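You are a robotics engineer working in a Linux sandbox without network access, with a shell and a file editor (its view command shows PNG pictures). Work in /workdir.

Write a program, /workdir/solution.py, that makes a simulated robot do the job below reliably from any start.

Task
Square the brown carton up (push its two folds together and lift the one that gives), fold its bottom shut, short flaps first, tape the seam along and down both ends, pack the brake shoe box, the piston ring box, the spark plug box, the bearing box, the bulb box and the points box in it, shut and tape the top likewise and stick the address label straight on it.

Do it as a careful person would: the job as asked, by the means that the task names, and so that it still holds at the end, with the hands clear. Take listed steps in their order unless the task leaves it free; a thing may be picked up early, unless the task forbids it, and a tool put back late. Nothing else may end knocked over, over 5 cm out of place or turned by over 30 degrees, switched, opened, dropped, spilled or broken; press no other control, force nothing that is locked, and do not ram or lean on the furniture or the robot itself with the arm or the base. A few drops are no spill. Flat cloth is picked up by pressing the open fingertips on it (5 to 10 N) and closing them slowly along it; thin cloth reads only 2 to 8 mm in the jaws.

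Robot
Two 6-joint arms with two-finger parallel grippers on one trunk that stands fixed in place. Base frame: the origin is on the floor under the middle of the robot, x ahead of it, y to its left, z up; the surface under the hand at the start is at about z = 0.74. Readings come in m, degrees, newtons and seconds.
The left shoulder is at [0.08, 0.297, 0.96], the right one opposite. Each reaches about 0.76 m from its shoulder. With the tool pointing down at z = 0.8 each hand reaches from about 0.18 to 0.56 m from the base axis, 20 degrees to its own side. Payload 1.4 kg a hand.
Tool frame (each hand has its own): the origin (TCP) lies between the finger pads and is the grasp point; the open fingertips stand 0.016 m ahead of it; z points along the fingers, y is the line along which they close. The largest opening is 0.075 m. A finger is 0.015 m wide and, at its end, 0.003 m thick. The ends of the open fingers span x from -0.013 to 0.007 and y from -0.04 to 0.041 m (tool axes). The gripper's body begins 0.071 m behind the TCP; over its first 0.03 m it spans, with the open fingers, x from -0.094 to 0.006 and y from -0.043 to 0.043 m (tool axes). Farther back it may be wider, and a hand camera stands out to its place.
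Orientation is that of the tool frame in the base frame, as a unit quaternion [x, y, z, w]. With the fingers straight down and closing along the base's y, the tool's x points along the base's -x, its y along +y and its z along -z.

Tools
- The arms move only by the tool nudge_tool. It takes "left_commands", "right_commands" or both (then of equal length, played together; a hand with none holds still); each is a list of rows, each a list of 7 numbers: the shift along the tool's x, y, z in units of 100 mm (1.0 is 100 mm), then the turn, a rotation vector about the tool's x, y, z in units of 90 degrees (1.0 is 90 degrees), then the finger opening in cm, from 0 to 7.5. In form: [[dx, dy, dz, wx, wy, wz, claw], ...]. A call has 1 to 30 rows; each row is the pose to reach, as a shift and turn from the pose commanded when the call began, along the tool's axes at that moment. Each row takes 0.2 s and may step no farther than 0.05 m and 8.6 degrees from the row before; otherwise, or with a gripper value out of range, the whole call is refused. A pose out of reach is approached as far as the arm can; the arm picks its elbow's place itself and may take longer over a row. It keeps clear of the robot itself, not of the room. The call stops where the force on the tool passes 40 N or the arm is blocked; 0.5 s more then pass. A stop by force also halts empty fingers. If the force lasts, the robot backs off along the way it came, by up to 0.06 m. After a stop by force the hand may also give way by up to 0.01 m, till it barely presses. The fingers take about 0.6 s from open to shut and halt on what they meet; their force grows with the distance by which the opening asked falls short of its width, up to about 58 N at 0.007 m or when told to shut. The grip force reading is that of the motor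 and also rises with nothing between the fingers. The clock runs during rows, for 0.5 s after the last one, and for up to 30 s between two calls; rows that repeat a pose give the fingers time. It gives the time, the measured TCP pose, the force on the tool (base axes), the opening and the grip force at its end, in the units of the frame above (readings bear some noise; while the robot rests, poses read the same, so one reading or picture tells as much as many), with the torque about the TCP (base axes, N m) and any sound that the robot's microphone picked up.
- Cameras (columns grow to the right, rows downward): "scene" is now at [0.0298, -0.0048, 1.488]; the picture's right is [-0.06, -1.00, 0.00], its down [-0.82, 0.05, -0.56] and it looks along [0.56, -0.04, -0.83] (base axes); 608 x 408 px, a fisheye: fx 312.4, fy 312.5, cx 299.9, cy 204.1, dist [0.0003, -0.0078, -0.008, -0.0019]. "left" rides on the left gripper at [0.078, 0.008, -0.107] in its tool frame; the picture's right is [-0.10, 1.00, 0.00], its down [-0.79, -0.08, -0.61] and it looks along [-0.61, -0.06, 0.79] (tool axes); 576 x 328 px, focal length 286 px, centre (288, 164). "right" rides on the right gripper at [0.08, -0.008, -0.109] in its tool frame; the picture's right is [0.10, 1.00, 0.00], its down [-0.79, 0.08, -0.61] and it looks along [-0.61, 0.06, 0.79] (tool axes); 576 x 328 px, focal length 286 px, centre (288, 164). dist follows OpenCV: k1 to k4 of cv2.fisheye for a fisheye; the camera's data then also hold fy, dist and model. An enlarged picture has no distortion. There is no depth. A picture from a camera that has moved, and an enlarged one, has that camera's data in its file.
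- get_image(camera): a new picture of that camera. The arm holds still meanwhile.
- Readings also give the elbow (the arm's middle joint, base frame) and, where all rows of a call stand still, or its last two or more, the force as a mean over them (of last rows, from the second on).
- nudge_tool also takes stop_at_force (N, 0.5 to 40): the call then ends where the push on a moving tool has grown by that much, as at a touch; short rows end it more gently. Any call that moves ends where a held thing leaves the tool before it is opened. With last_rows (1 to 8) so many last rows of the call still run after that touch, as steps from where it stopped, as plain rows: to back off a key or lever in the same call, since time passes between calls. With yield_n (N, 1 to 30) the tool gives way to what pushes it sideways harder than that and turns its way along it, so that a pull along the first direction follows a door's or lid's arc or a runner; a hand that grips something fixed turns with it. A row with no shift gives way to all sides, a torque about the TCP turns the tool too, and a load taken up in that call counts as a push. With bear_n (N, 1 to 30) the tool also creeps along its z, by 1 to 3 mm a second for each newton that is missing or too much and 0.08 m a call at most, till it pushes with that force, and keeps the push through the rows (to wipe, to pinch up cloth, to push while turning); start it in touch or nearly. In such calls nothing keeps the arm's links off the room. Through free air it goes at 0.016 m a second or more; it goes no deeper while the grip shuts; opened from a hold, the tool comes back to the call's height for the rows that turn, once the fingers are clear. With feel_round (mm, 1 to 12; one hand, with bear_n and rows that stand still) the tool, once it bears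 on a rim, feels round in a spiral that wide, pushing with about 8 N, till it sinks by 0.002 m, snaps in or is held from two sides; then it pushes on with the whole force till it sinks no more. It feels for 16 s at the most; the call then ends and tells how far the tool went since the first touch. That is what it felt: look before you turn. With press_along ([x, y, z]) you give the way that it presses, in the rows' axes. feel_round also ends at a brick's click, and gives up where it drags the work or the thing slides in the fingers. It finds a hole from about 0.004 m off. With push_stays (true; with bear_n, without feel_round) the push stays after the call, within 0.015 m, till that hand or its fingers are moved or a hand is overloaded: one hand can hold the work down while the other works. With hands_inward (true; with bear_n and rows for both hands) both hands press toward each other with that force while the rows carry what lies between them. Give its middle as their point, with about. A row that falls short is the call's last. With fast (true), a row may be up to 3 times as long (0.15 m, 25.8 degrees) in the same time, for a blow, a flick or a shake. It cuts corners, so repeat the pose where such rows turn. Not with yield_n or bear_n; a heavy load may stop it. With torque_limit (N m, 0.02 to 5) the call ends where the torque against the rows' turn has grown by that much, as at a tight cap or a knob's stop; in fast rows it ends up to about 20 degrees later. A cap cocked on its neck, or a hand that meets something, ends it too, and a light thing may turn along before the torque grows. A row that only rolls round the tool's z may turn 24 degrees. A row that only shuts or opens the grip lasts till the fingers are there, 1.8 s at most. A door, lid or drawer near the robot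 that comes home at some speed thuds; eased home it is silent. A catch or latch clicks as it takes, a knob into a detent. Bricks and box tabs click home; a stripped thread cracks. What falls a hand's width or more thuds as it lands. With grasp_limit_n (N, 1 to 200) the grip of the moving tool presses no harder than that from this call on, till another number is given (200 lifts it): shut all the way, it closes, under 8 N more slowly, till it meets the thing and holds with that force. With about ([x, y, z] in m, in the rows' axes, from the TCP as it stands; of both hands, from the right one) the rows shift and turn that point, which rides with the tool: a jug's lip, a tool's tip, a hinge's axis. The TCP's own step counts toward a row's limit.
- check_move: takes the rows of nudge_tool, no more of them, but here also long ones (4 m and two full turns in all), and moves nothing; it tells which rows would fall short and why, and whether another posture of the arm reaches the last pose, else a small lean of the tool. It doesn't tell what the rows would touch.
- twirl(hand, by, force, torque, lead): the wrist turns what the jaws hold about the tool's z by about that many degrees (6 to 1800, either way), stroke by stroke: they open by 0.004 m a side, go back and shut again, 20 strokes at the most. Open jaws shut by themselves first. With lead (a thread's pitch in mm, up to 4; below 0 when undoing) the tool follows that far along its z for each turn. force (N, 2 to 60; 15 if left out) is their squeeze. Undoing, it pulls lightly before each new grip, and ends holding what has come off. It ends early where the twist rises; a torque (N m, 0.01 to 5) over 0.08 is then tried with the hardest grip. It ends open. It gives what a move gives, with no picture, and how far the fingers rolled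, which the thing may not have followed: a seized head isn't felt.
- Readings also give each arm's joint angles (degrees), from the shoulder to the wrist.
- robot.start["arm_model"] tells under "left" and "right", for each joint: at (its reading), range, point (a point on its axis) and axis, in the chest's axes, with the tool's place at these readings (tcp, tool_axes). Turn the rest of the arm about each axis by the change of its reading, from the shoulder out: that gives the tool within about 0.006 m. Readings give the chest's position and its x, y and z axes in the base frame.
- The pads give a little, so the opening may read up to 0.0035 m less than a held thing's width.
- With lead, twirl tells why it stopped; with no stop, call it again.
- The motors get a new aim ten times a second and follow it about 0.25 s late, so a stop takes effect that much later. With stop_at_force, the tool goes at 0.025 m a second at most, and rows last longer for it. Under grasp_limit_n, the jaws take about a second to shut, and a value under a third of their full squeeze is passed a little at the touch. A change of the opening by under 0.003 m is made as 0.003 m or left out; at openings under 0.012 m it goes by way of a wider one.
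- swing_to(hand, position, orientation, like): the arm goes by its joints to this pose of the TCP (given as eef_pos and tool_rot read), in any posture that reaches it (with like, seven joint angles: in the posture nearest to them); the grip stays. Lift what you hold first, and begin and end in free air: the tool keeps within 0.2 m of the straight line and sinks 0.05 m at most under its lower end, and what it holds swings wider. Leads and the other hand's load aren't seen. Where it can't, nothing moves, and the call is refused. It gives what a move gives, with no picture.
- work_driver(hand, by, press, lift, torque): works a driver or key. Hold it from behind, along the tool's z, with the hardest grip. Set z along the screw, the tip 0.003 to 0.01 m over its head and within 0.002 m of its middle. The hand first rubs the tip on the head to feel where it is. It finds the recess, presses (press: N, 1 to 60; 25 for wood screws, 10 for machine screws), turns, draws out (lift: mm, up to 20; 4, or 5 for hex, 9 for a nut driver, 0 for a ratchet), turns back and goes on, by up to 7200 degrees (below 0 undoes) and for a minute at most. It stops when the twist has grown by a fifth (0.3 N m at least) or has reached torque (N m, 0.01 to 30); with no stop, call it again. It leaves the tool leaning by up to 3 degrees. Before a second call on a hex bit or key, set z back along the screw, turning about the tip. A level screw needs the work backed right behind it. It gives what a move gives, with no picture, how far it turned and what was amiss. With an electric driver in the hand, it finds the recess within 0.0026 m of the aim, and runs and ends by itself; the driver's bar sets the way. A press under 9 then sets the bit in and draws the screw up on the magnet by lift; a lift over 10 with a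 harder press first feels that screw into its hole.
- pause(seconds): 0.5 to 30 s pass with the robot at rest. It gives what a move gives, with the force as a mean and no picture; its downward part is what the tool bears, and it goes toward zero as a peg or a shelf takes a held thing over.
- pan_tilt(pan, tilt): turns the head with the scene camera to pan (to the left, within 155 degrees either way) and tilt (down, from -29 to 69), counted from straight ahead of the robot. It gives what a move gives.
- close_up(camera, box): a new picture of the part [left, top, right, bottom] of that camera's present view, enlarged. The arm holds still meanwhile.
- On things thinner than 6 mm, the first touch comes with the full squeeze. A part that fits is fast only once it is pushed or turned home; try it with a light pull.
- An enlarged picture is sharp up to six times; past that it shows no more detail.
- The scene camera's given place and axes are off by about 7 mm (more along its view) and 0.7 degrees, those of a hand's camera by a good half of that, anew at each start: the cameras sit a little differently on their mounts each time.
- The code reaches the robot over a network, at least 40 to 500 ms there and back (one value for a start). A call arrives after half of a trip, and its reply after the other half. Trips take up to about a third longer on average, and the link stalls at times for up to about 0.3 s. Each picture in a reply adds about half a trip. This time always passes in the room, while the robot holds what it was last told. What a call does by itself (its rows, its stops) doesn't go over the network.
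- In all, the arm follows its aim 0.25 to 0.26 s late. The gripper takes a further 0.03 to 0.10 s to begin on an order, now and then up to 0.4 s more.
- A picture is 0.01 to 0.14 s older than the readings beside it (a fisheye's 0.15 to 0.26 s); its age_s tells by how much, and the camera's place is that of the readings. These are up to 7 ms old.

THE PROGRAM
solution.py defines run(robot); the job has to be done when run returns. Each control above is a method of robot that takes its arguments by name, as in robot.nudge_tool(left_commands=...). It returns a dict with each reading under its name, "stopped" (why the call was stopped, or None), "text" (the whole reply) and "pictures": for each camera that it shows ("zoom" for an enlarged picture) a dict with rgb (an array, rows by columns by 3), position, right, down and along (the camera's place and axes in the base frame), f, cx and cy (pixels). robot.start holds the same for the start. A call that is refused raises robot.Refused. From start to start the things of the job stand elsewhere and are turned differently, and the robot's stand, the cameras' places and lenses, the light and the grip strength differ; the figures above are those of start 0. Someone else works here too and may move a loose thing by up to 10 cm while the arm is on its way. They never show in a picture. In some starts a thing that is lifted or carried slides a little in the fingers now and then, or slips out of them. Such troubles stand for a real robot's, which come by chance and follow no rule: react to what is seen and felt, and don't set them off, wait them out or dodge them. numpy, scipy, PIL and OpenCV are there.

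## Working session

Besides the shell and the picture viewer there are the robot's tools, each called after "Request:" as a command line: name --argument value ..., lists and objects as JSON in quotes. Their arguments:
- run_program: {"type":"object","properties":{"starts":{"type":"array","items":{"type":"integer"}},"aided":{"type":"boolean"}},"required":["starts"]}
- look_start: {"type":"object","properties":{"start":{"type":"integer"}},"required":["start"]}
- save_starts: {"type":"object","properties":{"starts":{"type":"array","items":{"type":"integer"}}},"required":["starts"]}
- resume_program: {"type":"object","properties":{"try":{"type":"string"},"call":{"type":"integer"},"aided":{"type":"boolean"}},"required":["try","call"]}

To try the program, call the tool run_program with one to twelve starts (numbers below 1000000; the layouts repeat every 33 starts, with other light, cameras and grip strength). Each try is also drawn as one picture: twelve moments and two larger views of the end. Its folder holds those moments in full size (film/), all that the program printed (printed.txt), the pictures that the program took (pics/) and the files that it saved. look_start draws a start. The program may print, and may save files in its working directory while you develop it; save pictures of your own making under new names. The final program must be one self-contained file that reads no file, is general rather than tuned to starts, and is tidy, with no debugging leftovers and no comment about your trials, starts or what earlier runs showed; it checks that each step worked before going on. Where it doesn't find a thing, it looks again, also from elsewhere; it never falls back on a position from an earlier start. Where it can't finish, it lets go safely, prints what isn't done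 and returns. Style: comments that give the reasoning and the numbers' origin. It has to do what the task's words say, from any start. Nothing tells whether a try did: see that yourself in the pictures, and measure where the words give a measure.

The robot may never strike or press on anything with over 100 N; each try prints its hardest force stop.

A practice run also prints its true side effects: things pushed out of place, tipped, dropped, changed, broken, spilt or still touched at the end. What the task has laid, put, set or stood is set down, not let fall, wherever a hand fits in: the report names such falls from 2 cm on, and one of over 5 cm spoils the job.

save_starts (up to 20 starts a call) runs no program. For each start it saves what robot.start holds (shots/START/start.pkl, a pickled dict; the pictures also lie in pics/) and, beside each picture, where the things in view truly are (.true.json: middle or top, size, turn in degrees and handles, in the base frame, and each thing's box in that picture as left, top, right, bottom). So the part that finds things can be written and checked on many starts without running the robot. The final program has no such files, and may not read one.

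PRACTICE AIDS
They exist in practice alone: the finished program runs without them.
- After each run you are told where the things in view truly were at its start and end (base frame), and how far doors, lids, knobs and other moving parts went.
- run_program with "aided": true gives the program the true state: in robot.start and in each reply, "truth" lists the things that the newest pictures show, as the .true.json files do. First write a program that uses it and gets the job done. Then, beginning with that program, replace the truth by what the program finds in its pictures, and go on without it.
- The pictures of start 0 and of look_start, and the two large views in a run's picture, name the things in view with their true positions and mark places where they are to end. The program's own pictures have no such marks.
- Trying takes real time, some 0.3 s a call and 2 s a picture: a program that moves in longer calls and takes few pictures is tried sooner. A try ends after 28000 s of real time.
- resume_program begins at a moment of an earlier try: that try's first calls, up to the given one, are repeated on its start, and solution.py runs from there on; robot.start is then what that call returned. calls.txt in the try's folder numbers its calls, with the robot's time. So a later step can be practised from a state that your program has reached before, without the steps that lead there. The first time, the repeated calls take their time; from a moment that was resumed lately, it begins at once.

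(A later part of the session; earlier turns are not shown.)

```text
start 90: the program ran to its end; ended at 3233 s after 1603 calls; force stops 0; side effects: points box was let fall 2 cm into its place; picture: runs/131_start90/film.png
truly, at the start (base frame, m): brake shoe box middle [0.493, 0.427, 0.758], turned -103.0 degrees; brown carton inside top [0.4, 0.112, 0.818], turned -121.0 degrees; piston ring box middle [0.37, 0.323, 0.749], turned -113.0 degrees; spark plug box middle [0.508, 0.254, 0.753], turned 160.0 degrees; bearing box middle [0.35, 0.511, 0.751], turned -159.0 degrees; bulb box middle [0.628, 0.448, 0.759], turned -116.0 degrees; points box middle [0.262, 0.398, 0.752], turned -108.0 degrees; address label middle [0.501, -0.401, 0.815], turned -82.0 degrees; brown carton back bottom flap middle [0.285, 0.006, 0.751], turned to 0.0 degrees (shut 90.0, open 0.0); brown carton right bottom flap middle [0.27, -0.026, 0.744], turned to -0.0 degrees (shut 90.0, open 0.0); brown carton back wall middle [0.361, -0.04, 0.751], turned to 178.0 degrees (shut 90.0, open 0.0); brown carton back top flap middle [0.437, -0.085, 0.751], turned to 0.0 degrees (shut 90.0, open 0.0); brown carton front bottom flap middle [0.362, 0.135, 0.742], turned to 0.0 degrees (shut 90.0, open 0.0); brown carton left bottom flap middle [0.383, 0.163, 0.748], turned to 0.0 degrees (shut 90.0, open 0.0); brown carton left wall middle [0.456, 0.119, 0.748], turned to 2.0 degrees (shut 90.0, open 0.0); brown carton front top flap middle [0.514, 0.043, 0.742], turned to 0.0 degrees (shut 90.0, open 0.0)
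truly, at the end (base frame, m): brown carton middle [0.504, 0.0, 0.792], turned -113.0 degrees; brake shoe box middle [0.409, 0.002, 0.765], turned 157.0 degrees; brown carton inside top [0.433, 0.029, 0.748], turned -113.0 degrees; piston ring box middle [0.405, 0.034, 0.814], turned 158.0 degrees; spark plug box middle [0.377, -0.045, 0.76], turned -34.0 degrees; bearing box middle [0.401, 0.035, 0.794], turned 160.0 degrees; bulb box middle [0.42, 0.055, 0.765], turned 161.0 degrees; address label middle [0.453, 0.013, 0.846], turned -25.0 degrees; red tape gun middle [0.405, -0.253, 0.769], turned -6.0 degrees; label feeder middle [0.526, -0.397, 0.777], turned -82.0 degrees; brown carton right top flap middle [0.402, -0.041, 0.839], turned to 90.0 degrees (shut 90.0, open 0.0); brown carton right wall middle [0.389, -0.077, 0.792], turned to 87.5 degrees (shut 90.0, open 0.0); brown carton front top flap middle [0.469, 0.014, 0.843], turned to 90.3 degrees (shut 90.0, open 0.0); brown carton left top flap middle [0.462, 0.094, 0.838], turned to 91.0 degrees (shut 90.0, open 0.0)
truly, parts that move: brown carton back bottom flap turns from 90 (shut) to 0 (open) degrees: 0 at the start, -5.1 to 90.4 on the way, 90 at the end; brown carton right bottom flap turns from 90 (shut) to 0 (open) degrees: -0 at the start, -1.1 to 145.1 on the way, 89.7 at the end; brown carton back wall turns from 90 (shut) to 0 (open) degrees: 178 at the start, 45 to 178 on the way, 92.5 at the end; brown carton back top flap turns from 90 (shut) to 0 (open) degrees: 0 at the start, 0 to 90.4 on the way, 90.2 at the end; brown carton front bottom flap turns from 90 (shut) to 0 (open) degrees: 0 at the start, -4.5 to 90.5 on the way, 90 at the end; brown carton left bottom flap turns from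 90 (shut) to 0 (open) degrees: 0 at the start, 0 to 160.6 on the way, 89.7 at the end; brown carton left wall turns from 90 (shut) to 0 (open) degrees: 2 at the start, 2 to 135 on the way, 87.5 at the end; brown carton front top flap turns from 90 (shut) to 0 (open) degrees: 0 at the start, -4.4 to 90.3 on the way, 90.3 at the end
the hand does not get down to the piston ring box; trying again
stopped in row 18 (left hand): the held thing left the tool; the commanded pose is now the measured one; trying again
the spark plug box is not to be seen; moving the carton aside
the spark plug box is not to be seen; trying again
the spark plug box is not to be seen; moving the carton aside
the spark plug box is not to be seen; trying again
the spark plug box is not to be seen; moving the carton aside
the spark plug box is not to be seen; trying again
the spark plug box is not to be seen; moving the carton aside
the spark plug box is not to be seen; trying again
the spark plug box is not to be seen; moving the carton aside
the spark plug box is not to be seen; trying again
the hand does not get down to the spark plug box; trying again
the hand does not get down to the spark plug box; trying again
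the spark plug box is not to be seen; moving the carton aside
the spark plug box is not to be seen; trying again
Done.
calls 1603 t 3231.9 real 2939

start 91: the program ran to its end; ended at 1559 s after 864 calls; force stops 0; side effects: none; picture: runs/131_start91/film.png
truly, at the start (base frame, m): brown carton middle [0.478, 0.105, 0.742], turned -90.0 degrees; brake shoe box middle [0.562, 0.405, 0.758], turned 121.0 degrees; brown carton inside top [0.433, 0.105, 0.818], turned -90.0 degrees; piston ring box middle [0.713, 0.295, 0.749], turned 42.0 degrees; spark plug box middle [0.576, 0.254, 0.753], turned 1.0 degrees; bearing box middle [0.347, 0.371, 0.751], turned -120.0 degrees; bulb box middle [0.397, 0.492, 0.759], turned 119.0 degrees; points box middle [0.429, 0.378, 0.752], turned -21.0 degrees; address label middle [0.593, -0.375, 0.815], turned -90.0 degrees; brown carton back bottom flap middle [0.389, -0.045, 0.751], turned to 0.0 degrees (shut 90.0, open 0.0); brown carton front bottom flap middle [0.389, 0.105, 0.742], turned to 0.0 degrees (shut 90.0, open 0.0); brown carton back wall middle [0.478, -0.045, 0.751], turned to 178.0 degrees (shut 90.0, open 0.0); brown carton left bottom flap middle [0.393, 0.14, 0.748], turned to 0.0 degrees (shut 90.0, open 0.0); brown carton left wall middle [0.478, 0.14, 0.748], turned to 2.0 degrees (shut 90.0, open 0.0); brown carton back top flap middle [0.567, -0.045, 0.751], turned to 0.0 degrees (shut 90.0, open 0.0); red tape gun middle [0.512, -0.248, 0.769], turned 5.0 degrees
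truly, at the end (base frame, m): brown carton middle [0.385, 0.092, 0.792], turned 34.0 degrees; brake shoe box middle [0.457, 0.043, 0.764], turned -57.0 degrees; brown carton inside top [0.427, 0.028, 0.748], turned 34.0 degrees; piston ring box middle [0.444, 0.009, 0.814], turned -144.0 degrees; spark plug box middle [0.507, 0.063, 0.76], turned 110.0 degrees; bearing box middle [0.448, 0.003, 0.794], turned -54.0 degrees; bulb box middle [0.431, -0.008, 0.765], turned -58.0 degrees; points box middle [0.383, -0.033, 0.759], turned 128.0 degrees; address label middle [0.439, 0.002, 0.845], turned -58.0 degrees; red tape gun middle [0.51, -0.249, 0.769], turned 4.0 degrees; label feeder middle [0.619, -0.375, 0.777], turned -90.0 degrees; brown carton back top flap middle [0.453, -0.001, 0.843], turned to 90.2 degrees (shut 90.0, open 0.0); brown carton left top flap middle [0.368, -0.01, 0.839], turned to 90.5 degrees (shut 90.0, open 0.0)
truly, parts that move: brown carton back bottom flap turns from 90 (shut) to 0 (open) degrees: 0 at the start, -1.6 to 90.4 on the way, 90 at the end; brown carton front bottom flap turns from 90 (shut) to 0 (open) degrees: 0 at the start, -0.3 to 90.5 on the way, 90 at the end; brown carton back wall turns from 90 (shut) to 0 (open) degrees: 178 at the start, 45 to 178 on the way, 92.2 at the end; brown carton left bottom flap turns from 90 (shut) to 0 (open) degrees: 0 at the start, 0 to 157.7 on the way, 89.7 at the end; brown carton left wall turns from 90 (shut) to 0 (open) degrees: 2 at the start, 2 to 135 on the way, 87.8 at the end; brown carton back top flap turns from 90 (shut) to 0 (open) degrees: 0 at the start, 0 to 90.3 on the way, 90.2 at the end; brown carton left top flap turns from 90 (shut) to 0 (open) degrees: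 0 at the start, 0 to 152.4 on the way, 90.5 at the end; brown carton front top flap turns from 90 (shut) to 0 (open) degrees: 0 at the start, -0.8 to 90.4 on the way, 90.2 at the end
Done.
calls 864 t 1559.0 real 1510

start 92: the program ran to its end; ended at 1667 s after 864 calls; force stops 0; side effects: none; picture: runs/131_start92/film.png
truly, at the start (base frame, m): brown carton middle [0.326, -0.062, 0.742], turned -70.0 degrees; brake shoe box middle [0.575, 0.228, 0.758], turned -112.0 degrees; brown carton inside top [0.284, -0.077, 0.818], turned -70.0 degrees; piston ring box middle [0.552, 0.07, 0.749], turned -5.0 degrees; spark plug box middle [0.412, 0.287, 0.753], turned -148.0 degrees; bearing box middle [0.417, 0.124, 0.751], turned -110.0 degrees; bulb box middle [0.295, 0.275, 0.759], turned -110.0 degrees; points box middle [0.314, 0.139, 0.752], turned 90.0 degrees; address label middle [0.471, -0.535, 0.815], turned -98.0 degrees; brown carton left wall middle [0.314, -0.029, 0.748], turned to 2.0 degrees (shut 90.0, open 0.0); brown carton front bottom flap middle [0.243, -0.092, 0.742], turned to 0.0 degrees (shut 90.0, open 0.0); brown carton left bottom flap middle [0.234, -0.058, 0.748], turned to 0.0 degrees (shut 90.0, open 0.0); brown carton back wall middle [0.378, -0.202, 0.751], turned to 178.0 degrees (shut 90.0, open 0.0); brown carton back bottom flap middle [0.294, -0.233, 0.751], turned to 0.0 degrees (shut 90.0, open 0.0); brown carton front top flap middle [0.41, -0.031, 0.742], turned to 0.0 degrees (shut 90.0, open 0.0); brown carton left top flap middle [0.394, 0.001, 0.748], turned to 0.0 degrees (shut 90.0, open 0.0)
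truly, at the end (base frame, m): brown carton middle [0.388, 0.09, 0.792], turned 32.0 degrees; brake shoe box middle [0.463, 0.036, 0.765], turned 124.0 degrees; brown carton inside top [0.429, 0.025, 0.748], turned 32.0 degrees; piston ring box middle [0.451, -0.001, 0.814], turned 33.0 degrees; spark plug box middle [0.512, 0.054, 0.76], turned -69.0 degrees; bearing box middle [0.447, 0.005, 0.794], turned -56.0 degrees; bulb box middle [0.425, -0.004, 0.765], turned -58.0 degrees; points box middle [0.385, -0.043, 0.759], turned -53.0 degrees; address label middle [0.442, 0.001, 0.845], turned -57.0 degrees; red tape gun middle [0.393, -0.373, 0.769], turned 13.0 degrees; steel plate middle [0.493, 0.54, 0.753], turned -60.0 degrees; plate rest middle [0.418, 0.54, 0.746], turned -90.0 degrees; brown carton back top flap middle [0.454, -0.005, 0.843], turned to 90.2 degrees (shut 90.0, open 0.0); steel plate middle [0.343, 0.54, 0.753], turned -80.0 degrees; carton leaflet middle [0.745, -0.152, 0.873], turned -85.0 degrees; label feeder middle [0.497, -0.538, 0.777], turned -98.0 degrees
truly, parts that move: brown carton left wall turns from 90 (shut) to 0 (open) degrees: 2 at the start, 2 to 135 on the way, 88.1 at the end; brown carton front bottom flap turns from 90 (shut) to 0 (open) degrees: 0 at the start, -0.4 to 90.4 on the way, 90 at the end; brown carton left bottom flap turns from 90 (shut) to 0 (open) degrees: 0 at the start, -0.2 to 155.9 on the way, 89.7 at the end; brown carton back wall turns from 90 (shut) to 0 (open) degrees: 178 at the start, 45 to 178 on the way, 91.9 at the end; brown carton back bottom flap turns from 90 (shut) to 0 (open) degrees: 0 at the start, -1.6 to 90.4 on the way, 90 at the end; brown carton front top flap turns from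 90 (shut) to 0 (open) degrees: 0 at the start, -0.6 to 90.3 on the way, 90.2 at the end; brown carton left top flap turns from 90 (shut) to 0 (open) degrees: 0 at the start, 0 to 152.4 on the way, 90.6 at the end; brown carton back top flap turns from 90 (shut) to 0 (open) degrees: 0 at the start, 0 to 90.4 on the way, 90.2 at the end
Done.
calls 864 t 1666.9 real 1557

start 93: the program ran to its end; ended at 1547 s after 864 calls; force stops 0; side effects: none; picture: runs/131_start93/film.png
truly, at the start (base frame, m): brown carton middle [0.429, 0.047, 0.742], turned -84.0 degrees; brake shoe box middle [0.586, 0.507, 0.758], turned 12.0 degrees; brown carton inside top [0.385, 0.043, 0.818], turned -84.0 degrees; piston ring box middle [0.655, 0.37, 0.749], turned 35.0 degrees; spark plug box middle [0.456, 0.236, 0.753], turned 29.0 degrees; bearing box middle [0.592, 0.225, 0.751], turned 157.0 degrees; bulb box middle [0.436, 0.357, 0.759], turned 164.0 degrees; points box middle [0.547, 0.344, 0.752], turned 100.0 degrees; address label middle [0.69, -0.434, 0.815], turned -97.0 degrees; brown carton back bottom flap middle [0.357, -0.111, 0.751], turned to 0.0 degrees (shut 90.0, open 0.0); brown carton front bottom flap middle [0.341, 0.038, 0.742], turned to 0.0 degrees (shut 90.0, open 0.0); brown carton left bottom flap middle [0.341, 0.073, 0.748], turned to 0.0 degrees (shut 90.0, open 0.0); brown carton back wall middle [0.445, -0.102, 0.751], turned to 178.0 degrees (shut 90.0, open 0.0); brown carton left wall middle [0.426, 0.082, 0.748], turned to 2.0 degrees (shut 90.0, open 0.0); brown carton back top flap middle [0.533, -0.093, 0.751], turned to 0.0 degrees (shut 90.0, open 0.0); brown carton front top flap middle [0.518, 0.056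, 0.742], turned to 0.0 degrees (shut 90.0, open 0.0)
truly, at the end (base frame, m): brown carton middle [0.389, 0.092, 0.792], turned 32.0 degrees; brake shoe box middle [0.462, 0.04, 0.765], turned 121.0 degrees; brown carton inside top [0.43, 0.027, 0.748], turned 32.0 degrees; piston ring box middle [0.451, 0.003, 0.814], turned 122.0 degrees; spark plug box middle [0.515, 0.055, 0.76], turned 108.0 degrees; bulb box middle [0.426, -0.004, 0.765], turned -61.0 degrees; points box middle [0.382, -0.035, 0.759], turned -59.0 degrees; address label middle [0.446, 0.004, 0.845], turned -60.0 degrees; red tape gun middle [0.496, -0.289, 0.769], turned -1.0 degrees; brown carton back top flap middle [0.454, -0.003, 0.843], turned to 90.2 degrees (shut 90.0, open 0.0); brown carton left top flap middle [0.369, -0.01, 0.839], turned to 90.3 degrees (shut 90.0, open 0.0); brown carton back wall middle [0.474, -0.036, 0.792], turned to 91.8 degrees (shut 90.0, open 0.0)
truly, parts that move: brown carton back bottom flap turns from 90 (shut) to 0 (open) degrees: 0 at the start, -0.8 to 90.3 on the way, 90 at the end; brown carton front bottom flap turns from 90 (shut) to 0 (open) degrees: 0 at the start, -1 to 90.4 on the way, 90 at the end; brown carton left bottom flap turns from 90 (shut) to 0 (open) degrees: 0 at the start, 0 to 151 on the way, 89.7 at the end; brown carton back wall turns from 90 (shut) to 0 (open) degrees: 178 at the start, 45 to 178 on the way, 91.8 at the end; brown carton left wall turns from 90 (shut) to 0 (open) degrees: 2 at the start, 2 to 135 on the way, 88.2 at the end; brown carton back top flap turns from 90 (shut) to 0 (open) degrees: 0 at the start, 0 to 90.3 on the way, 90.2 at the end; brown carton front top flap turns from 90 (shut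) to 0 (open) degrees: 0 at the start, -0.5 to 90.3 on the way, 90.2 at the end; brown carton left top flap turns from 90 (shut) to 0 (open) degrees: 0 at the start, 0 to 152.4 on the way, 90.3 at the end
a pose was out of reach; trying again
Done.
calls 864 t 1546.6 real 1461

start 94: the program ran to its end; ended at 1813 s after 825 calls; force stops 0; side effects: points box was let fall 3 cm into its place; picture: runs/131_start94/film.png
truly, at the start (base frame, m): brown carton middle [0.388, -0.069, 0.742], turned -58.0 degrees; brake shoe box middle [0.411, 0.155, 0.758], turned 147.0 degrees; brown carton inside top [0.35, -0.092, 0.818], turned -58.0 degrees; piston ring box middle [0.543, 0.128, 0.749], turned -164.0 degrees; spark plug box middle [0.494, 0.344, 0.753], turned -150.0 degrees; bearing box middle [0.643, -0.146, 0.751], turned 111.0 degrees; bulb box middle [0.374, 0.317, 0.759], turned -48.0 degrees; points box middle [0.302, 0.179, 0.752], turned 54.0 degrees; address label middle [0.563, -0.545, 0.815], turned -77.0 degrees; brown carton left bottom flap middle [0.297, -0.084, 0.748], turned to 0.0 degrees (shut 90.0, open 0.0); brown carton front bottom flap middle [0.312, -0.116, 0.742], turned to 0.0 degrees (shut 90.0, open 0.0); brown carton left wall middle [0.369, -0.039, 0.748], turned to 2.0 degrees (shut 90.0, open 0.0); brown carton back bottom flap middle [0.391, -0.243, 0.751], turned to 0.0 degrees (shut 90.0, open 0.0); brown carton back wall middle [0.467, -0.196, 0.751], turned to 178.0 degrees (shut 90.0, open 0.0); steel plate middle [0.393, 0.54, 0.753], turned -80.0 degrees; brown carton left top flap middle [0.442, 0.006, 0.748], turned to 0.0 degrees (shut 90.0, open 0.0)
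truly, at the end (base frame, m): brown carton middle [0.508, 0.006, 0.792], turned -108.0 degrees; brake shoe box middle [0.419, 0.005, 0.764], turned 159.0 degrees; brown carton inside top [0.435, 0.03, 0.748], turned -108.0 degrees; piston ring box middle [0.405, 0.04, 0.814], turned 161.0 degrees; spark plug box middle [0.395, -0.045, 0.76], turned 146.0 degrees; bearing box middle [0.411, 0.038, 0.794], turned 72.0 degrees; bulb box middle [0.416, 0.061, 0.765], turned -20.0 degrees; points box middle [0.428, 0.119, 0.759], turned -13.0 degrees; address label middle [0.456, 0.017, 0.846], turned -19.0 degrees; red tape gun middle [0.489, -0.392, 0.769], turned 4.0 degrees; brown carton right top flap middle [0.412, -0.04, 0.839], turned to 90.0 degrees (shut 90.0, open 0.0); brown carton right wall middle [0.4, -0.076, 0.792], turned to 90.0 degrees (shut 90.0, open 0.0); steel plate middle [0.543, 0.54, 0.753], turned -60.0 degrees; plate rest middle [0.468, 0.54, 0.746], turned -90.0 degrees; steel plate middle [0.393, 0.54, 0.753], turned -80.0 degrees; brown carton left top flap middle [0.458, 0.101, 0.839], turned to 90.8 degrees (shut 90.0, open 0.0)
truly, parts that move: brown carton left bottom flap turns from 90 (shut) to 0 (open) degrees: 0 at the start, 0 to 153.2 on the way, 89.7 at the end; brown carton front bottom flap turns from 90 (shut) to 0 (open) degrees: 0 at the start, -1.4 to 90.4 on the way, 90 at the end; brown carton left wall turns from 90 (shut) to 0 (open) degrees: 2 at the start, 2 to 135 on the way, 90 at the end; brown carton back bottom flap turns from 90 (shut) to 0 (open) degrees: 0 at the start, -1.1 to 90.4 on the way, 90 at the end; brown carton back wall turns from 90 (shut) to 0 (open) degrees: 178 at the start, 45 to 178 on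 the way, 90 at the end; brown carton left top flap turns from 90 (shut) to 0 (open) degrees: 0 at the start, 0 to 152.5 on the way, 90.8 at the end; brown carton back top flap turns from 90 (shut) to 0 (open) degrees: 0 at the start, 0 to 90.4 on the way, 90.2 at the end; brown carton front top flap turns from 90 (shut) to 0 (open) degrees: 0 at the start, -0.6 to 90.4 on the way, 90.3 at the end
a long flap has not given way; trying again
Done.
calls 825 t 1812.4 real 1722

start 95: the program ran to its end; ended at 1956 s after 1005 calls; force stops 0; side effects: pk label is still touched; picture: runs/131_start95/film.png
truly, at the start (base frame, m): brown carton middle [0.407, -0.025, 0.742], turned -91.0 degrees; brake shoe box middle [0.46, 0.313, 0.758], turned -173.0 degrees; brown carton inside top [0.362, -0.025, 0.818], turned -91.0 degrees; piston ring box middle [0.302, 0.195, 0.749], turned 46.0 degrees; spark plug box middle [0.564, 0.112, 0.753], turned 167.0 degrees; bearing box middle [0.406, 0.21, 0.751], turned -102.0 degrees; bulb box middle [0.275, 0.33, 0.759], turned 54.0 degrees; points box middle [0.611, 0.213, 0.752], turned -56.0 degrees; address label middle [0.603, -0.498, 0.815], turned -74.0 degrees; brown carton front bottom flap middle [0.318, -0.024, 0.742], turned to 0.0 degrees (shut 90.0, open 0.0); brown carton left bottom flap middle [0.322, 0.011, 0.748], turned to 0.0 degrees (shut 90.0, open 0.0); brown carton back bottom flap middle [0.317, -0.174, 0.751], turned to 0.0 degrees (shut 90.0, open 0.0); brown carton left wall middle [0.407, 0.01, 0.748], turned to 2.0 degrees (shut 90.0, open 0.0); brown carton back wall middle [0.406, -0.175, 0.751], turned to 178.0 degrees (shut 90.0, open 0.0); brown carton left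 top flap middle [0.492, 0.009, 0.748], turned to 0.0 degrees (shut 90.0, open 0.0); brown carton front top flap middle [0.496, -0.026, 0.742], turned to 0.0 degrees (shut 90.0, open 0.0)
truly, at the end (base frame, m): brown carton middle [0.508, 0.019, 0.792], turned -98.0 degrees; brake shoe box middle [0.426, -0.002, 0.765], turned 170.0 degrees; brown carton inside top [0.432, 0.029, 0.748], turned -98.0 degrees; piston ring box middle [0.403, 0.032, 0.814], turned 170.0 degrees; spark plug box middle [0.403, -0.054, 0.76], turned 158.0 degrees; bearing box middle [0.41, 0.032, 0.794], turned 172.0 degrees; points box middle [0.412, 0.115, 0.759], turned -8.0 degrees; address label middle [0.502, -0.301, 1.086], turned -5.0 degrees; brown carton right top flap middle [0.421, -0.043, 0.839], turned to 90.0 degrees (shut 90.0, open 0.0); red tape gun middle [0.287, -0.346, 0.769], turned -98.0 degrees; steel plate middle [0.493, 0.59, 0.753], turned -60.0 degrees; label feeder middle [0.629, -0.49, 0.777], turned -74.0 degrees; brown carton left top flap middle [0.442, 0.103, 0.839], turned to 90.5 degrees (shut 90.0, open 0.0); brown carton front top flap middle [0.47, 0.024, 0.843], turned to 90.3 degrees (shut 90.0, open 0.0); plate rest middle [0.418, 0.59, 0.746], turned -90.0 degrees; brown carton left wall middle [0.447, 0.14, 0.792], turned to 90.1 degrees (shut 90.0, open 0.0)
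truly, parts that move: brown carton front bottom flap turns from 90 (shut) to 0 (open) degrees: 0 at the start, -0.1 to 90.4 on the way, 90 at the end; brown carton left bottom flap turns from 90 (shut) to 0 (open) degrees: 0 at the start, 0 to 155.3 on the way, 89.7 at the end; brown carton back bottom flap turns from 90 (shut) to 0 (open) degrees: 0 at the start, -0.7 to 90.4 on the way, 90 at the end; brown carton left wall turns from 90 (shut) to 0 (open) degrees: 2 at the start, 2 to 135 on the way, 90.1 at the end; brown carton back wall turns from 90 (shut) to 0 (open) degrees: 178 at the start, 45 to 178 on the way, 89.9 at the end; brown carton left top flap turns from 90 (shut) to 0 (open) degrees: 0 at the start, 0 to 152.4 on the way, 90.5 at the end; brown carton front top flap turns from 90 (shut) to 0 (open) degrees: 0 at the start, -0.8 to 90.4 on the way, 90.3 at the end; brown carton back top flap turns from 90 (shut) to 0 (open) degrees: 0 at the start, 0 to 90.3 on the way, 90.3 at the end
stopped in row 7 (left hand): the held thing left the tool; the commanded pose is now the measured one; trying again
stopped in row 7 (left hand): the held thing left the tool; the commanded pose is now the measured one; trying again
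the tape has not been laid in one piece; trying again
the points box is not in the hand; trying again
a long flap has not given way; trying again
stopped in row 2 (right hand): the held thing left the tool; the commanded pose is now the measured one; trying again
the label is not to be seen; trying again
the label is not to be seen; trying again
the label is not to be seen; trying again
Stopped: the label is not to be seen. Not done: sticking on the label, putting the tape gun back
calls 1005 t 1956.2 real 1920

start 96: the program ran to its end; ended at 1477 s after 801 calls; force stops 0; side effects: none; picture: runs/131_start96/film.png
truly, at the start (base frame, m): brake shoe box middle [0.356, 0.322, 0.758], turned 155.0 degrees; brown carton inside top [0.348, -0.026, 0.818], turned -102.0 degrees; piston ring box middle [0.642, 0.039, 0.749], turned -132.0 degrees; spark plug box middle [0.532, 0.39, 0.753], turned 157.0 degrees; bearing box middle [0.527, 0.29, 0.751], turned -106.0 degrees; bulb box middle [0.49, 0.152, 0.759], turned -166.0 degrees; points box middle [0.34, 0.217, 0.752], turned 173.0 degrees; address label middle [0.53, -0.482, 0.815], turned -90.0 degrees; brown carton front bottom flap middle [0.305, -0.017, 0.742], turned to 0.0 degrees (shut 90.0, open 0.0); brown carton back bottom flap middle [0.275, -0.164, 0.751], turned to 0.0 degrees (shut 90.0, open 0.0); brown carton left bottom flap middle [0.316, 0.016, 0.748], turned to 0.0 degrees (shut 90.0, open 0.0); brown carton back wall middle [0.362, -0.182, 0.751], turned to 178.0 degrees (shut 90.0, open 0.0); brown carton left wall middle [0.399, -0.001, 0.748], turned to 2.0 degrees (shut 90.0, open 0.0); brown carton front top flap middle [0.479, -0.053, 0.742], turned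 to 0.0 degrees (shut 90.0, open 0.0); brown carton back top flap middle [0.449, -0.2, 0.751], turned to 0.0 degrees (shut 90.0, open 0.0); brown carton left top flap middle [0.482, -0.018, 0.748], turned to 0.0 degrees (shut 90.0, open 0.0)
truly, at the end (base frame, m): brown carton middle [0.381, 0.087, 0.792], turned 38.0 degrees; brake shoe box middle [0.458, 0.038, 0.764], turned -52.0 degrees; piston ring box middle [0.447, 0.008, 0.814], turned 39.0 degrees; spark plug box middle [0.504, 0.064, 0.76], turned -63.0 degrees; bearing box middle [0.447, 0.006, 0.794], turned 40.0 degrees; bulb box middle [0.425, -0.002, 0.765], turned -53.0 degrees; points box middle [0.39, -0.037, 0.759], turned -46.0 degrees; address label middle [0.443, -0.001, 0.846], turned -56.0 degrees; red tape gun middle [0.492, -0.325, 0.769], turned 5.0 degrees; label feeder middle [0.556, -0.482, 0.777], turned -90.0 degrees; steel plate middle [0.543, 0.59, 0.753], turned -60.0 degrees; plate rest middle [0.468, 0.59, 0.746], turned -90.0 degrees; brown carton back top flap middle [0.457, 0.0, 0.843], turned to 90.2 degrees (shut 90.0, open 0.0); steel plate middle [0.393, 0.59, 0.753], turned -80.0 degrees; brown carton left top flap middle [0.371, -0.016, 0.839], turned to 90.7 degrees (shut 90.0, open 0.0); brown carton back wall middle [0.48, -0.031, 0.792], turned to 92.6 degrees (shut 90.0, open 0.0)
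truly, parts that move: brown carton front bottom flap turns from 90 (shut) to 0 (open) degrees: 0 at the start, -2.9 to 90.4 on the way, 90 at the end; brown carton back bottom flap turns from 90 (shut) to 0 (open) degrees: 0 at the start, -2.6 to 90.3 on the way, 90 at the end; brown carton left bottom flap turns from 90 (shut) to 0 (open) degrees: 0 at the start, 0 to 152.8 on the way, 89.7 at the end; brown carton back wall turns from 90 (shut) to 0 (open) degrees: 178 at the start, 45 to 178 on the way, 92.6 at the end; brown carton left wall turns from 90 (shut) to 0 (open) degrees: 2 at the start, 2 to 135 on the way, 87.4 at the end; brown carton front top flap turns from 90 (shut) to 0 (open) degrees: 0 at the start, -0.4 to 90.3 on the way, 90.2 at the end; brown carton back top flap turns from 90 (shut) to 0 (open) degrees: 0 at the start, -1 to 90.4 on the way, 90.2 at the end; brown carton left top flap turns from 90 (shut) to 0 (open) degrees: 0 at the start, 0 to 152.5 on the way, 90.7 at the end
Done.
calls 801 t 1477.2 real 1472

start 97: the program ran to its end; ended at 1676 s after 836 calls; force stops 0; side effects: none; picture: runs/131_start97/film.png
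truly, at the start (base frame, m): brown carton middle [0.47, 0.075, 0.742], turned -68.0 degrees; brake shoe box middle [0.456, 0.465, 0.758], turned 174.0 degrees; brown carton inside top [0.429, 0.059, 0.818], turned -68.0 degrees; piston ring box middle [0.679, 0.439, 0.749], turned -72.0 degrees; spark plug box middle [0.572, 0.343, 0.753], turned -93.0 degrees; bearing box middle [0.46, 0.35, 0.751], turned 117.0 degrees; bulb box middle [0.618, 0.222, 0.759], turned -19.0 degrees; points box middle [0.379, 0.253, 0.752], turned -58.0 degrees; address label middle [0.664, -0.404, 0.815], turned -82.0 degrees; brown carton left bottom flap middle [0.379, 0.077, 0.748], turned to 0.0 degrees (shut 90.0, open 0.0); brown carton front bottom flap middle [0.388, 0.042, 0.742], turned to 0.0 degrees (shut 90.0, open 0.0); brown carton back bottom flap middle [0.443, -0.097, 0.751], turned to 0.0 degrees (shut 90.0, open 0.0); brown carton left wall middle [0.458, 0.108, 0.748], turned to 2.0 degrees (shut 90.0, open 0.0); brown carton back wall middle [0.526, -0.064, 0.751], turned to 178.0 degrees (shut 90.0, open 0.0); brown carton left top flap middle [0.537, 0.139, 0.748], turned to 0.0 degrees (shut 90.0, open 0.0); steel plate middle [0.443, 0.69, 0.753], turned -80.0 degrees
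truly, at the end (base frame, m): brown carton middle [0.501, -0.001, 0.792], turned -114.0 degrees; brake shoe box middle [0.408, 0.004, 0.765], turned 156.0 degrees; brown carton inside top [0.431, 0.031, 0.748], turned -114.0 degrees; piston ring box middle [0.403, 0.039, 0.814], turned -114.0 degrees; spark plug box middle [0.374, -0.035, 0.76], turned -34.0 degrees; bearing box middle [0.402, 0.041, 0.794], turned 67.0 degrees; points box middle [0.431, 0.11, 0.759], turned -18.0 degrees; address label middle [0.449, 0.011, 0.845], turned -22.0 degrees; red tape gun middle [0.516, -0.234, 0.769], turned 3.0 degrees; brown carton right top flap middle [0.399, -0.037, 0.839], turned to 90.0 degrees (shut 90.0, open 0.0); brown carton left top flap middle [0.462, 0.096, 0.839], turned to 90.4 degrees (shut 90.0, open 0.0); brown carton right wall middle [0.384, -0.073, 0.792], turned to 88.4 degrees (shut 90.0, open 0.0); brown carton front top flap middle [0.466, 0.015, 0.843], turned to 90.3 degrees (shut 90.0, open 0.0); brown carton left wall middle [0.476, 0.131, 0.792], turned to 88.4 degrees (shut 90.0, open 0.0); label feeder middle [0.69, -0.4, 0.777], turned -82.0 degrees
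truly, parts that move: brown carton left bottom flap turns from 90 (shut) to 0 (open) degrees: 0 at the start, 0 to 153.1 on the way, 89.7 at the end; brown carton front bottom flap turns from 90 (shut) to 0 (open) degrees: 0 at the start, -2.1 to 90.5 on the way, 90 at the end; brown carton back bottom flap turns from 90 (shut) to 0 (open) degrees: 0 at the start, -1.8 to 90.4 on the way, 90 at the end; brown carton left wall turns from 90 (shut) to 0 (open) degrees: 2 at the start, 2 to 135 on the way, 88.4 at the end; brown carton back wall turns from 90 (shut) to 0 (open) degrees: 178 at the start, 45 to 178 on the way, 91.6 at the end; brown carton left top flap turns from 90 (shut) to 0 (open) degrees: 0 at the start, 0 to 152.3 on the way, 90.4 at the end; brown carton front top flap turns from 90 (shut) to 0 (open) degrees: 0 at the start, -0.1 to 90.4 on the way, 90.3 at the end; brown carton back top flap turns from 90 (shut) to 0 (open) degrees: 0 at the start, 0 to 90.4 on the way, 90.2 at the end
stopped in row 6 (left hand): the held thing left the tool; the commanded pose is now the measured one; trying again
Done.
calls 836 t 1675.4 real 1545

start 98: the program ran to its end; ended at 1372 s after 701 calls; force stops 0; side effects: spark plug box was let fall 2 cm into its place; picture: runs/131_start98/film.png
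truly, at the start (base frame, m): brake shoe box middle [0.606, 0.328, 0.758], turned -61.0 degrees; brown carton inside top [0.381, -0.072, 0.818], turned -89.0 degrees; piston ring box middle [0.658, -0.04, 0.749], turned 110.0 degrees; spark plug box middle [0.409, 0.154, 0.753], turned -25.0 degrees; bearing box middle [0.53, 0.17, 0.751], turned 140.0 degrees; bulb box middle [0.368, 0.288, 0.759], turned -136.0 degrees; points box middle [0.777, 0.188, 0.752], turned 78.0 degrees; address label middle [0.573, -0.546, 0.815], turned -84.0 degrees; brown carton back bottom flap middle [0.339, -0.222, 0.751], turned to 0.0 degrees (shut 90.0, open 0.0); brown carton back wall middle [0.428, -0.221, 0.751], turned to 178.0 degrees (shut 90.0, open 0.0); steel plate middle [0.443, 0.54, 0.753], turned -80.0 degrees; brown carton front bottom flap middle [0.337, -0.072, 0.742], turned to 0.0 degrees (shut 90.0, open 0.0); brown carton left bottom flap middle [0.34, -0.037, 0.748], turned to 0.0 degrees (shut 90.0, open 0.0); brown carton left wall middle [0.425, -0.036, 0.748], turned to 2.0 degrees (shut 90.0, open 0.0); brown carton back top flap middle [0.517, -0.219, 0.751], turned to 0.0 degrees (shut 90.0, open 0.0); plate rest middle [0.518, 0.54, 0.746], turned -90.0 degrees
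truly, at the end (base frame, m): brown carton middle [0.465, 0.083, 0.792], turned -91.0 degrees; brake shoe box middle [0.383, 0.053, 0.765], turned 0.0 degrees; piston ring box middle [0.352, 0.433, 0.749], turned 128.0 degrees; spark plug box middle [0.369, 0.004, 0.76], turned -9.0 degrees; bearing box middle [0.469, 0.348, 0.751], turned -90.0 degrees; bulb box middle [0.364, 0.108, 0.765], turned 180.0 degrees; points box middle [0.786, 0.158, 0.752], turned 99.0 degrees; address label middle [0.573, -0.546, 0.815], turned -84.0 degrees; brown carton left top flap middle [0.39, 0.194, 0.877], turned to 0.1 degrees (shut 90.0, open 0.0); brown carton right top flap middle [0.387, -0.029, 0.877], turned to -0.0 degrees (shut 90.0, open 0.0); red tape gun middle [0.354, -0.256, 0.769], turned -52.0 degrees; steel plate middle [0.443, 0.54, 0.753], turned -80.0 degrees; brown carton front top flap middle [0.465, 0.083, 0.881], turned to 0.1 degrees (shut 90.0, open 0.0); brown carton left wall middle [0.39, 0.194, 0.792], turned to 88.4 degrees (shut 90.0, open 0.0); plate rest middle [0.518, 0.54, 0.746], turned -90.0 degrees; steel plate middle [0.593, 0.54, 0.753], turned -60.0 degrees
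truly, parts that move: brown carton back bottom flap turns from 90 (shut) to 0 (open) degrees: 0 at the start, -2.8 to 90.4 on the way, 90.2 at the end; brown carton back wall turns from 90 (shut) to 0 (open) degrees: 178 at the start, 45 to 178 on the way, 91.6 at the end; brown carton front bottom flap turns from 90 (shut) to 0 (open) degrees: 0 at the start, 0 to 90.4 on the way, 90.2 at the end; brown carton left bottom flap turns from 90 (shut) to 0 (open) degrees: 0 at the start, 0 to 155.4 on the way, 90 at the end; brown carton left wall turns from 90 (shut) to 0 (open) degrees: 2 at the start, 2 to 135 on the way, 88.4 at the end; brown carton back top flap turns from 90 (shut) to 0 (open) degrees: 0 at the start, -0.3 to 2.1 on the way, -0.3 at the end; brown carton left top flap turns from 90 (shut) to 0 (open) degrees: 0 at the start, 0 to 0.1 on the way, 0.1 at the end; brown carton front top flap turns from 90 (shut) to 0 (open) degrees: 0 at the start, -0.1 to 0.4 on the way, 0.1 at the end
the points box is not in the hand; trying again
the points box is out of reach; trying again
the points box is out of reach; trying again
the points box is out of reach; trying again
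the points box is out of reach; trying again
the points box is out of reach; trying again
the points box is out of reach; trying again
the points box is out of reach; trying again
the points box is out of reach; trying again
the points box is out of reach; trying again
the points box is out of reach; trying again
the points box is out of reach; trying again
the points box is out of reach; trying again
the points box is out of reach; trying again
the points box is out of reach; trying again
the points box is out of reach; trying again
the points box is out of reach; trying again
the points box is out of reach; trying again
the points box is out of reach; trying again
the points box is out of reach; trying again
the points box is out of reach; trying again
the points box is out of reach; trying again
the points box is out of reach; trying again
the points box is out of reach; trying again
the points box is out of reach; trying again
Stopped: the points box is out of reach. Not done: packing the boxes, folding the short top flaps, folding the long top flaps, taping the top, sticking on the label, putting the tape gun back
calls 701 t 1371.8 real 1166
```

```bash
cd /workdir; cat dev/m; sed -n 70,140p dev/wrap.py | cut -c1-220; grep -a -n "PRINT\|=====" runs/131_start87/log.txt | head -30
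```

```text
#!/bin/sh
# m RUN FROM TO: very compact log
/workdir/dev/l "$@" | grep -v TRUE | sed -E 's/ +/ /g; s/^ ?([0-9]+) [0-9.]+ /\1 /; s/0\.([0-9]{2,3})/.\1/g; s/ o7[45]\.[0-9]//g; s/ r[0-2] / /g' | cut -c1-${C:-130}
def view(s, *a, **k):
    v = _view(s, *a, **k); D.views.append((int(v.picture['rgb'].sum()), np.packbits(v.hidden), v)); return v
Eyes.view = view
def a_carton(s, r, g, *a):
    note('carton', r and '%s %s' % (type(r).__name__, r.numbers().round(3)), true_carton()); overlay(D.views[-1][2], (r or g[0]).parts(), 'carton')
def err(r, n, turn=0, period=180):
    t = D.truth.get(n)
    if not r or not t: return r and (r.centre, round(yaw_of(r)))
    c = r.origin if isinstance(r, Gun) else r.centre
    return '%s y%.0f err %s %.0f%s' % (c, yaw_of(r), ((c - t['centre']) * 1e3).round(), wrap(yaw_of(r) - t['yaw'] - turn, period), ' tilt %d' % t['tilt'] if t['tilt'] else '')
def a_box(s, r, n, g, c): note(n, err(r, n, 0, 90)); (r or overlay(D.views[-1][2], g.parts(), 'box'))
def a_gun(s, r, *a): note('gun', err(r, 'red tape gun', 0, 360)); overlay(D.views[-1][2], r.parts() if r else [], 'gun')
def a_label(s, r, *a): note('label', err(r, 'address label', 90)); overlay(D.views[-1][2], r.parts() if r else [], 'label')
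def world(arm, g): return Gun(arm.tip + arm.axes @ g.origin, arm.axes @ g.axes)
def a_held(s, r, arm, h):
    t = D.fresh.get('red tape gun'); w = world(arm, r or h)
    c = D.bench.carton; e = ''
    if t:
        o = vec(*t['centre']); v = (vec(*t['handles'][0]) - o) @ c.axes; lean = np.degrees(np.arctan2(v[1], v[2]) - np.arctan2(0.016, 0.094))
        true = o + c.axes @ vec(-v[0] * 1.5, 0.05 * cos(lean) - 0.1415 * sin(lean), -0.05 * sin(lean) - 0.1415 * cos(lean))
        e = '%s %.0f %.0f' % (((w.at(Gun.ROLLER) - true) @ c.axes * 1e3).round(), lean, np.degrees(v[0] / 0.095))
    note('held gun', bool(r), ((w.at(Gun.ROLLER) - world(arm, h).at(Gun.ROLLER)) @ c.axes * 1e3).round(), e)
    overlay(D.views[-1][2], [w.band()], 'held')
watch(Eyes, 'carton', a_carton); watch(Eyes, 'box', a_box); watch(Eyes, 'gun', a_gun); watch(Eyes, 'label', a_label); watch(Eyes, 'held_gun', a_held)
watch(Eyes, 'fingertip', lambda s, r, arm: note('tip', arm.name, arm.tip, r and ((r[1] - r[0].project(arm.tip)) / r[0].scale(arm.tip) * 1e3).round(1)))
_move = Rig.move
def move(s, paths, *a, **k):
    first = next(iter(paths.values()))
    if D.trace and isinstance(first, list):
        for i in range(len(first)): move(s, {arm: p[i] for arm, p in paths.items()}, *a, **{**k, 'hold': k.get('hold', 0) * (i == len(first) - 1)})
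        return
    try: _move(s, paths, *a, **k)
    finally:
        note('    ', *['%s %s e%s r%.0f%s o%.1f' % (arm.name[0], arm.contact(), ((arm.contact() - arm.contact(arm.aim)) * 1e3).round().astype(int), norm(turn_between(arm.axes, arm.aim.axes)), ' F%.0f' % norm(arm.aim.push
        if D.trace:
            f = D.last; s.read(s.robot.get_image(camera='scene')); note('          ', true_roller(s), true_carton(), 'f', *[f.get(a.name + '_wrist_force') for a in paths], *['%s=%s' % (n[13:15], v['centre']) for n, v in 
Rig.move = move
_print = print
def print(*a, **k):
    if 'file' not in k: note('PRINT', *a)
    _print(*a, **k)
def traced(name):
    f = globals()[name]
    def g(*a, **k):
        D.mid0 = None; note('>', name, *[x for x in a[1:] if isinstance(x, (str, bool))]); D.trace, was = name in TRACE, D.trace
        try: return f(*a, **k)
        finally: D.trace = was
    globals()[name] = g
for _n in 'calibrate shift_box carry_box turn_box take_box pack_box drag_flat fold_short_flaps lift_fold lay_label slide_stroke start_fold tumble tip_up break_long_flaps press_long_flaps take_gun move_gun lay_tape take_l
if TRIES:
    _att=Bench.attempt
    Bench.attempt=lambda s,a,*x,**k:_att(s,a,*x,tries=TRIES)
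def staged(k, what, step):
    def g(b):
        if k < FIRST: return
        pickle.dump((D.n, snapshot(b)), open('ck%02d.pkl' % k, 'ab'))
        if k >= LAST: raise SystemExit
        note('=====', k, what, 'real %.0f' % (time.time() - T0))
        if k == 1: note('mount', b.eyes.mount * [1e3, 1e3, 1e3, 1, 1, 1], [(a.offsets, a.shift * 1e3) for a in b.arms], b.eyes.edge, b.eyes.wall, b.spot, [(f.centre[:2], f.half[:2]) for f in b.fixtures[1:]])
        return globals().get(step.__name__, step)(b)
    return what, g
T0 = time.time(); STEPS = tuple(staged(k, *s) for k, s in enumerate(STEPS))
_init = Bench.__init__
def init(s, robot):
    _init(s, robot); D.bench = s
    if STATES:
        global FIRST, LAST
        FIRST, LAST, STATE = STATES[min(STATES, key=lambda t: abs(t - robot.start['t']))]; D.t = robot.start['t']
        D.n, st = pickle.loads(zlib.decompress(base64.b64decode(STATE)))
        for k, o in parts_of(s).items(): vars(o).update(thaw(st[k]))
        s.eyes.pan = None; s.eyes.turn(0)
1:  0    0.0 ===== 0 looking over the table real 0
47: 69   88.5 ===== 1 making room real 111
129:149  227.5 ===== 2 squaring the carton real 240
157:178  297.9 ===== 3 standing it on its top real 309
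175:197  335.0 ===== 4 folding the short bottom flaps real 344
198:222  370.5 ===== 5 folding the long bottom flaps real 377
230:260  453.9 ===== 6 taping the bottom real 450
353:374  640.7 ===== 7 laying the carton down real 682
384:408  712.0 ===== 8 standing it upright real 745
398:423  740.8 ===== 9 packing the boxes real 771
501:527  896.4 PRINT the hand does not get down to the brake shoe box; trying again
550:576  952.9 PRINT the hand does not get down to the brake shoe box; trying again
599:625 1009.0 PRINT the hand does not get down to the brake shoe box; trying again
651:677 1068.4 PRINT the hand does not get down to the brake shoe box; trying again
753:780 1209.3 PRINT the bearing box is not in the hand; trying again
785:812 1252.2 PRINT the bearing box is not in the hand; trying again
813:840 1290.0 PRINT the bearing box is not in the hand; trying again
849:876 1336.6 PRINT the bearing box is not in the hand; trying again
894:921 1393.4 PRINT the bearing box is not in the hand; trying again
897:926 1401.8 ===== 9 packing the boxes real 1210
977:1007 1521.3 ===== 10 folding the short top flaps real 1295
1014:1048 1597.2 ===== 11 folding the long top flaps real 1358
1051:1091 1687.6 ===== 12 taping the top real 1426
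1157:1186 1840.0 ===== 13 sticking on the label real 1665
1211:1250 1974.7 ===== 14 putting the tape gun back real 1815
1230:1271 2012.2 PRINT Done.
```

```bash
cd /workdir; grep -a "mount" runs/131_start{87,98,90}/log.txt | cut -c1-330; dev/m 131_start87 478 500; echo ...; dev/m 131_start87 755 782
```

```text
runs/131_start87/log.txt: 69   88.5 mount [ 1.293 -3.1    7.516 -0.158 -0.036  0.051] [(array([ 0.698,  0.074,  0.533,  4.535, -0.742,  0.   ]), array([23.287,  7.96 ,  0.841])), (array([0.557, 0.083, 0.579, 1.441, 0.095, 0.   ]), array([10.087, -4.43 ,  2.506]))] 0.29400000000000015 -0.4319999999999997 [0.41 0.03 0.  ] [(array(
runs/131_start98/log.txt: 74  132.1 mount [-3.45  -1.146 -2.884 -0.508  0.013 -0.471] [(array([0.733, 0.386, 1.238, 2.951, 0.591, 0.   ]), array([20.916,  3.865,  4.22 ])), (array([-0.013,  0.027,  0.434, -0.11 , -0.434,  0.   ]), array([ 3.371, -4.155, -0.013]))] 0.29400000000000015 -0.6359999999999999 [0.41 0.03 0.  ] [(array(
runs/131_start90/log.txt: 78  144.8 mount [  1.623  -1.262 -10.897  -0.704  -0.047   0.156] [(array([ 0.072, -0.419,  0.121, -2.372, -0.92 ,  0.   ]), array([-10.408,   4.158,   0.041])), (array([ 0.21 , -0.022,  0.258, -0.86 ,  0.192,  0.   ]), array([-2.399, -1.103,  0.743]))] 0.19600000000000006 -0.47999999999999976 [0.41 0.0
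478 l [.357 .022 .852] e[1 0 1] o25.3 
479 l [.355 .001 .793] e[1 0 3] o25.3 
480 l [.355 .001 .793] e[1 -1 3] o33.3 
481 l [.358 .059 .962] e[-5 -2 -10] o33.3 
483 carton Carton [.39 .079 1. .75 2.5 0. -1.25 2.5] 
484 brake shoe box (array([.602, .512, .758]), 86)
484 > pack_box brake shoe box
484 > take_box brake shoe box
486 brake shoe box (array([.602, .512, .758]), 86)
487 l [0.6 .482 .792] e[1 -1 -7] 
488 l [0.6 .482 .793] e[0 -1 -6] 
489 l [.599 .481 .795] e[-1 -2 -4] 
490 l [.601 .482 .802] e[1 -1 3] 
491 l [0.6 .482 .802] e[1 0 3] 
492 l [.599 .484 .785] e[-1 1 26] 
493 l [.607 .486 .784] e[7 3 25] 
494 l [.606 .486 .782] e[6 3 23] r3 
495 l [.601 .483 .802] e[1 1 3] 
496 l [.589 .482 .789] e[-3 -1 -10] 
497 l [.592 .482 .797] e[0 -2 -2] 
498 l [.592 .482 .797] e[-1 -1 -2] 
499 l [.595 .483 .804] e[3 0 5] 
500 l [.593 .484 0.8] e[1 0 1] 
...
755 l [.687 .425 .789] e[-1 1 -2] 
756 l [.687 .425 .789] e[-1 0 -2] 
757 l [.687 .424 .789] e[0 -1 -2] 
758 l [.687 .424 .79] e[0 -1 -1] 
759 l [.697 .426 .77] e[9 1 19] r3 
760 l [.696 .426 .769] e[9 2 18] r4 
761 l [.695 .427 .768] e[7 2 17] r5 
762 l [.684 .423 .781] e[-4 -1 -10] 
763 l [.684 .427 .782] e[-1 -5 -9] 
764 l [.683 .432 .786] e[-2 1 -5] 
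765 l [.687 .433 .794] e[2 1 3] 
766 l [.685 .432 .791] e[0 1 0] 
767 l [.69 .433 .769] e[5 2 18] 
768 l [.692 .433 .767] e[7 2 16] 
769 l [.692 .433 .765] e[7 2 14] r3 
770 l [.683 .431 .783] e[-2 0 -8] 
771 l [.69 .422 .793] e[0 4 2] 
772 l [.691 .418 .793] e[1 0 2] 
773 l [.691 .418 .793] e[1 0 2] 
774 l [.689 .418 .788] e[-1 0 -3] 
775 l [.688 .417 .788] e[-1 -1 -3] 
776 l [.691 .418 .76] e[2 0 9] 
777 l [.691 .418 .753] e[2 0 2] 
778 l [.692 .418 .752] e[2 0 1] 
779 l [.69 .421 .751] e[0 3 0] 
780 l [.696 .412 .753] e[6 -6 2] 
780 PRINT the bearing box is not in the hand; trying again
781 l [.696 .411 .754] e[0 -1 1] r [.501 -.299 1.131] e[0 0 0] 
782 l [.688 .41 .781] e[3 2 -8] 
```

```bash
cd /workdir; grep -a "points box" runs/131_start98/log.txt | head -12 | cut -c1-150; n=$(grep -a "not in the hand" runs/131_start98/log.txt | head -1 | awk '{print $1}'); dev/m 131_start98 $((n-22)) $((n+1))
```

```text
 13    4.8 points box (array([0.783, 0.184, 0.752]), 77)
 70  132.1 points box (array([0.771, 0.188, 0.752]), 78)
131  272.3 > shift_box points box
132  272.3 points box (array([0.771, 0.188, 0.752]), 78)
132  272.3 > carry_box points box
132  272.3 > take_box points box
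134  279.6 points box (array([0.77 , 0.188, 0.752]), 78)
158  321.9 PRINT the points box is not in the hand; trying again
165  336.1 > shift_box points box
166  336.1 points box (array([0.78 , 0.158, 0.752]), 99)
166  336.1 > carry_box points box
166  336.1 > carry_box points box
136 l [.772 .19 .797] e[1 2 5] 
137 l [.77 .187 .791] e[0 -1 -1] 
138 l [.776 .188 .782] e[5 0 30] 
139 l [.777 .189 .782] e[6 1 30] 
140 l [.776 .19 .783] e[5 2 31] r3 
141 l [.767 .189 .781] e[-4 1 -11] 
142 l [.771 .191 .789] e[-3 -4 -3] 
143 l [.774 .194 .796] e[0 0 4] 
144 l [.774 .194 .796] e[1 0 4] 
145 l [.774 .194 .796] e[1 0 4] 
146 l [.775 .194 .797] e[2 0 5] 
147 l [.778 .194 .783] e[5 0 31] 
148 l [.778 .195 .783] e[5 0 31] 
149 l [.778 .195 .783] e[4 1 31] 
150 l [.768 .195 .779] e[-5 0 -13] 
151 l [.765 .185 .781] e[-3 4 -11] 
152 l [.765 .181 .784] e[-3 0 -8] 
153 l [.767 .181 .792] e[-1 0 0] 
154 l [.771 .18 .77] e[3 -1 18] 
155 l [.773 .18 .768] e[5 -1 16] 
156 l [.769 .181 .755] e[1 0 3] 
157 l [.768 .182 .752] e[0 0 0] 
158 l [.768 .182 .752] e[0 0 0] 
158 PRINT the points box is not in the hand; trying again
159 l [.768 .182 .752] e[0 1 0] r [.496 -.302 1.138] e[0 0 0] 
```

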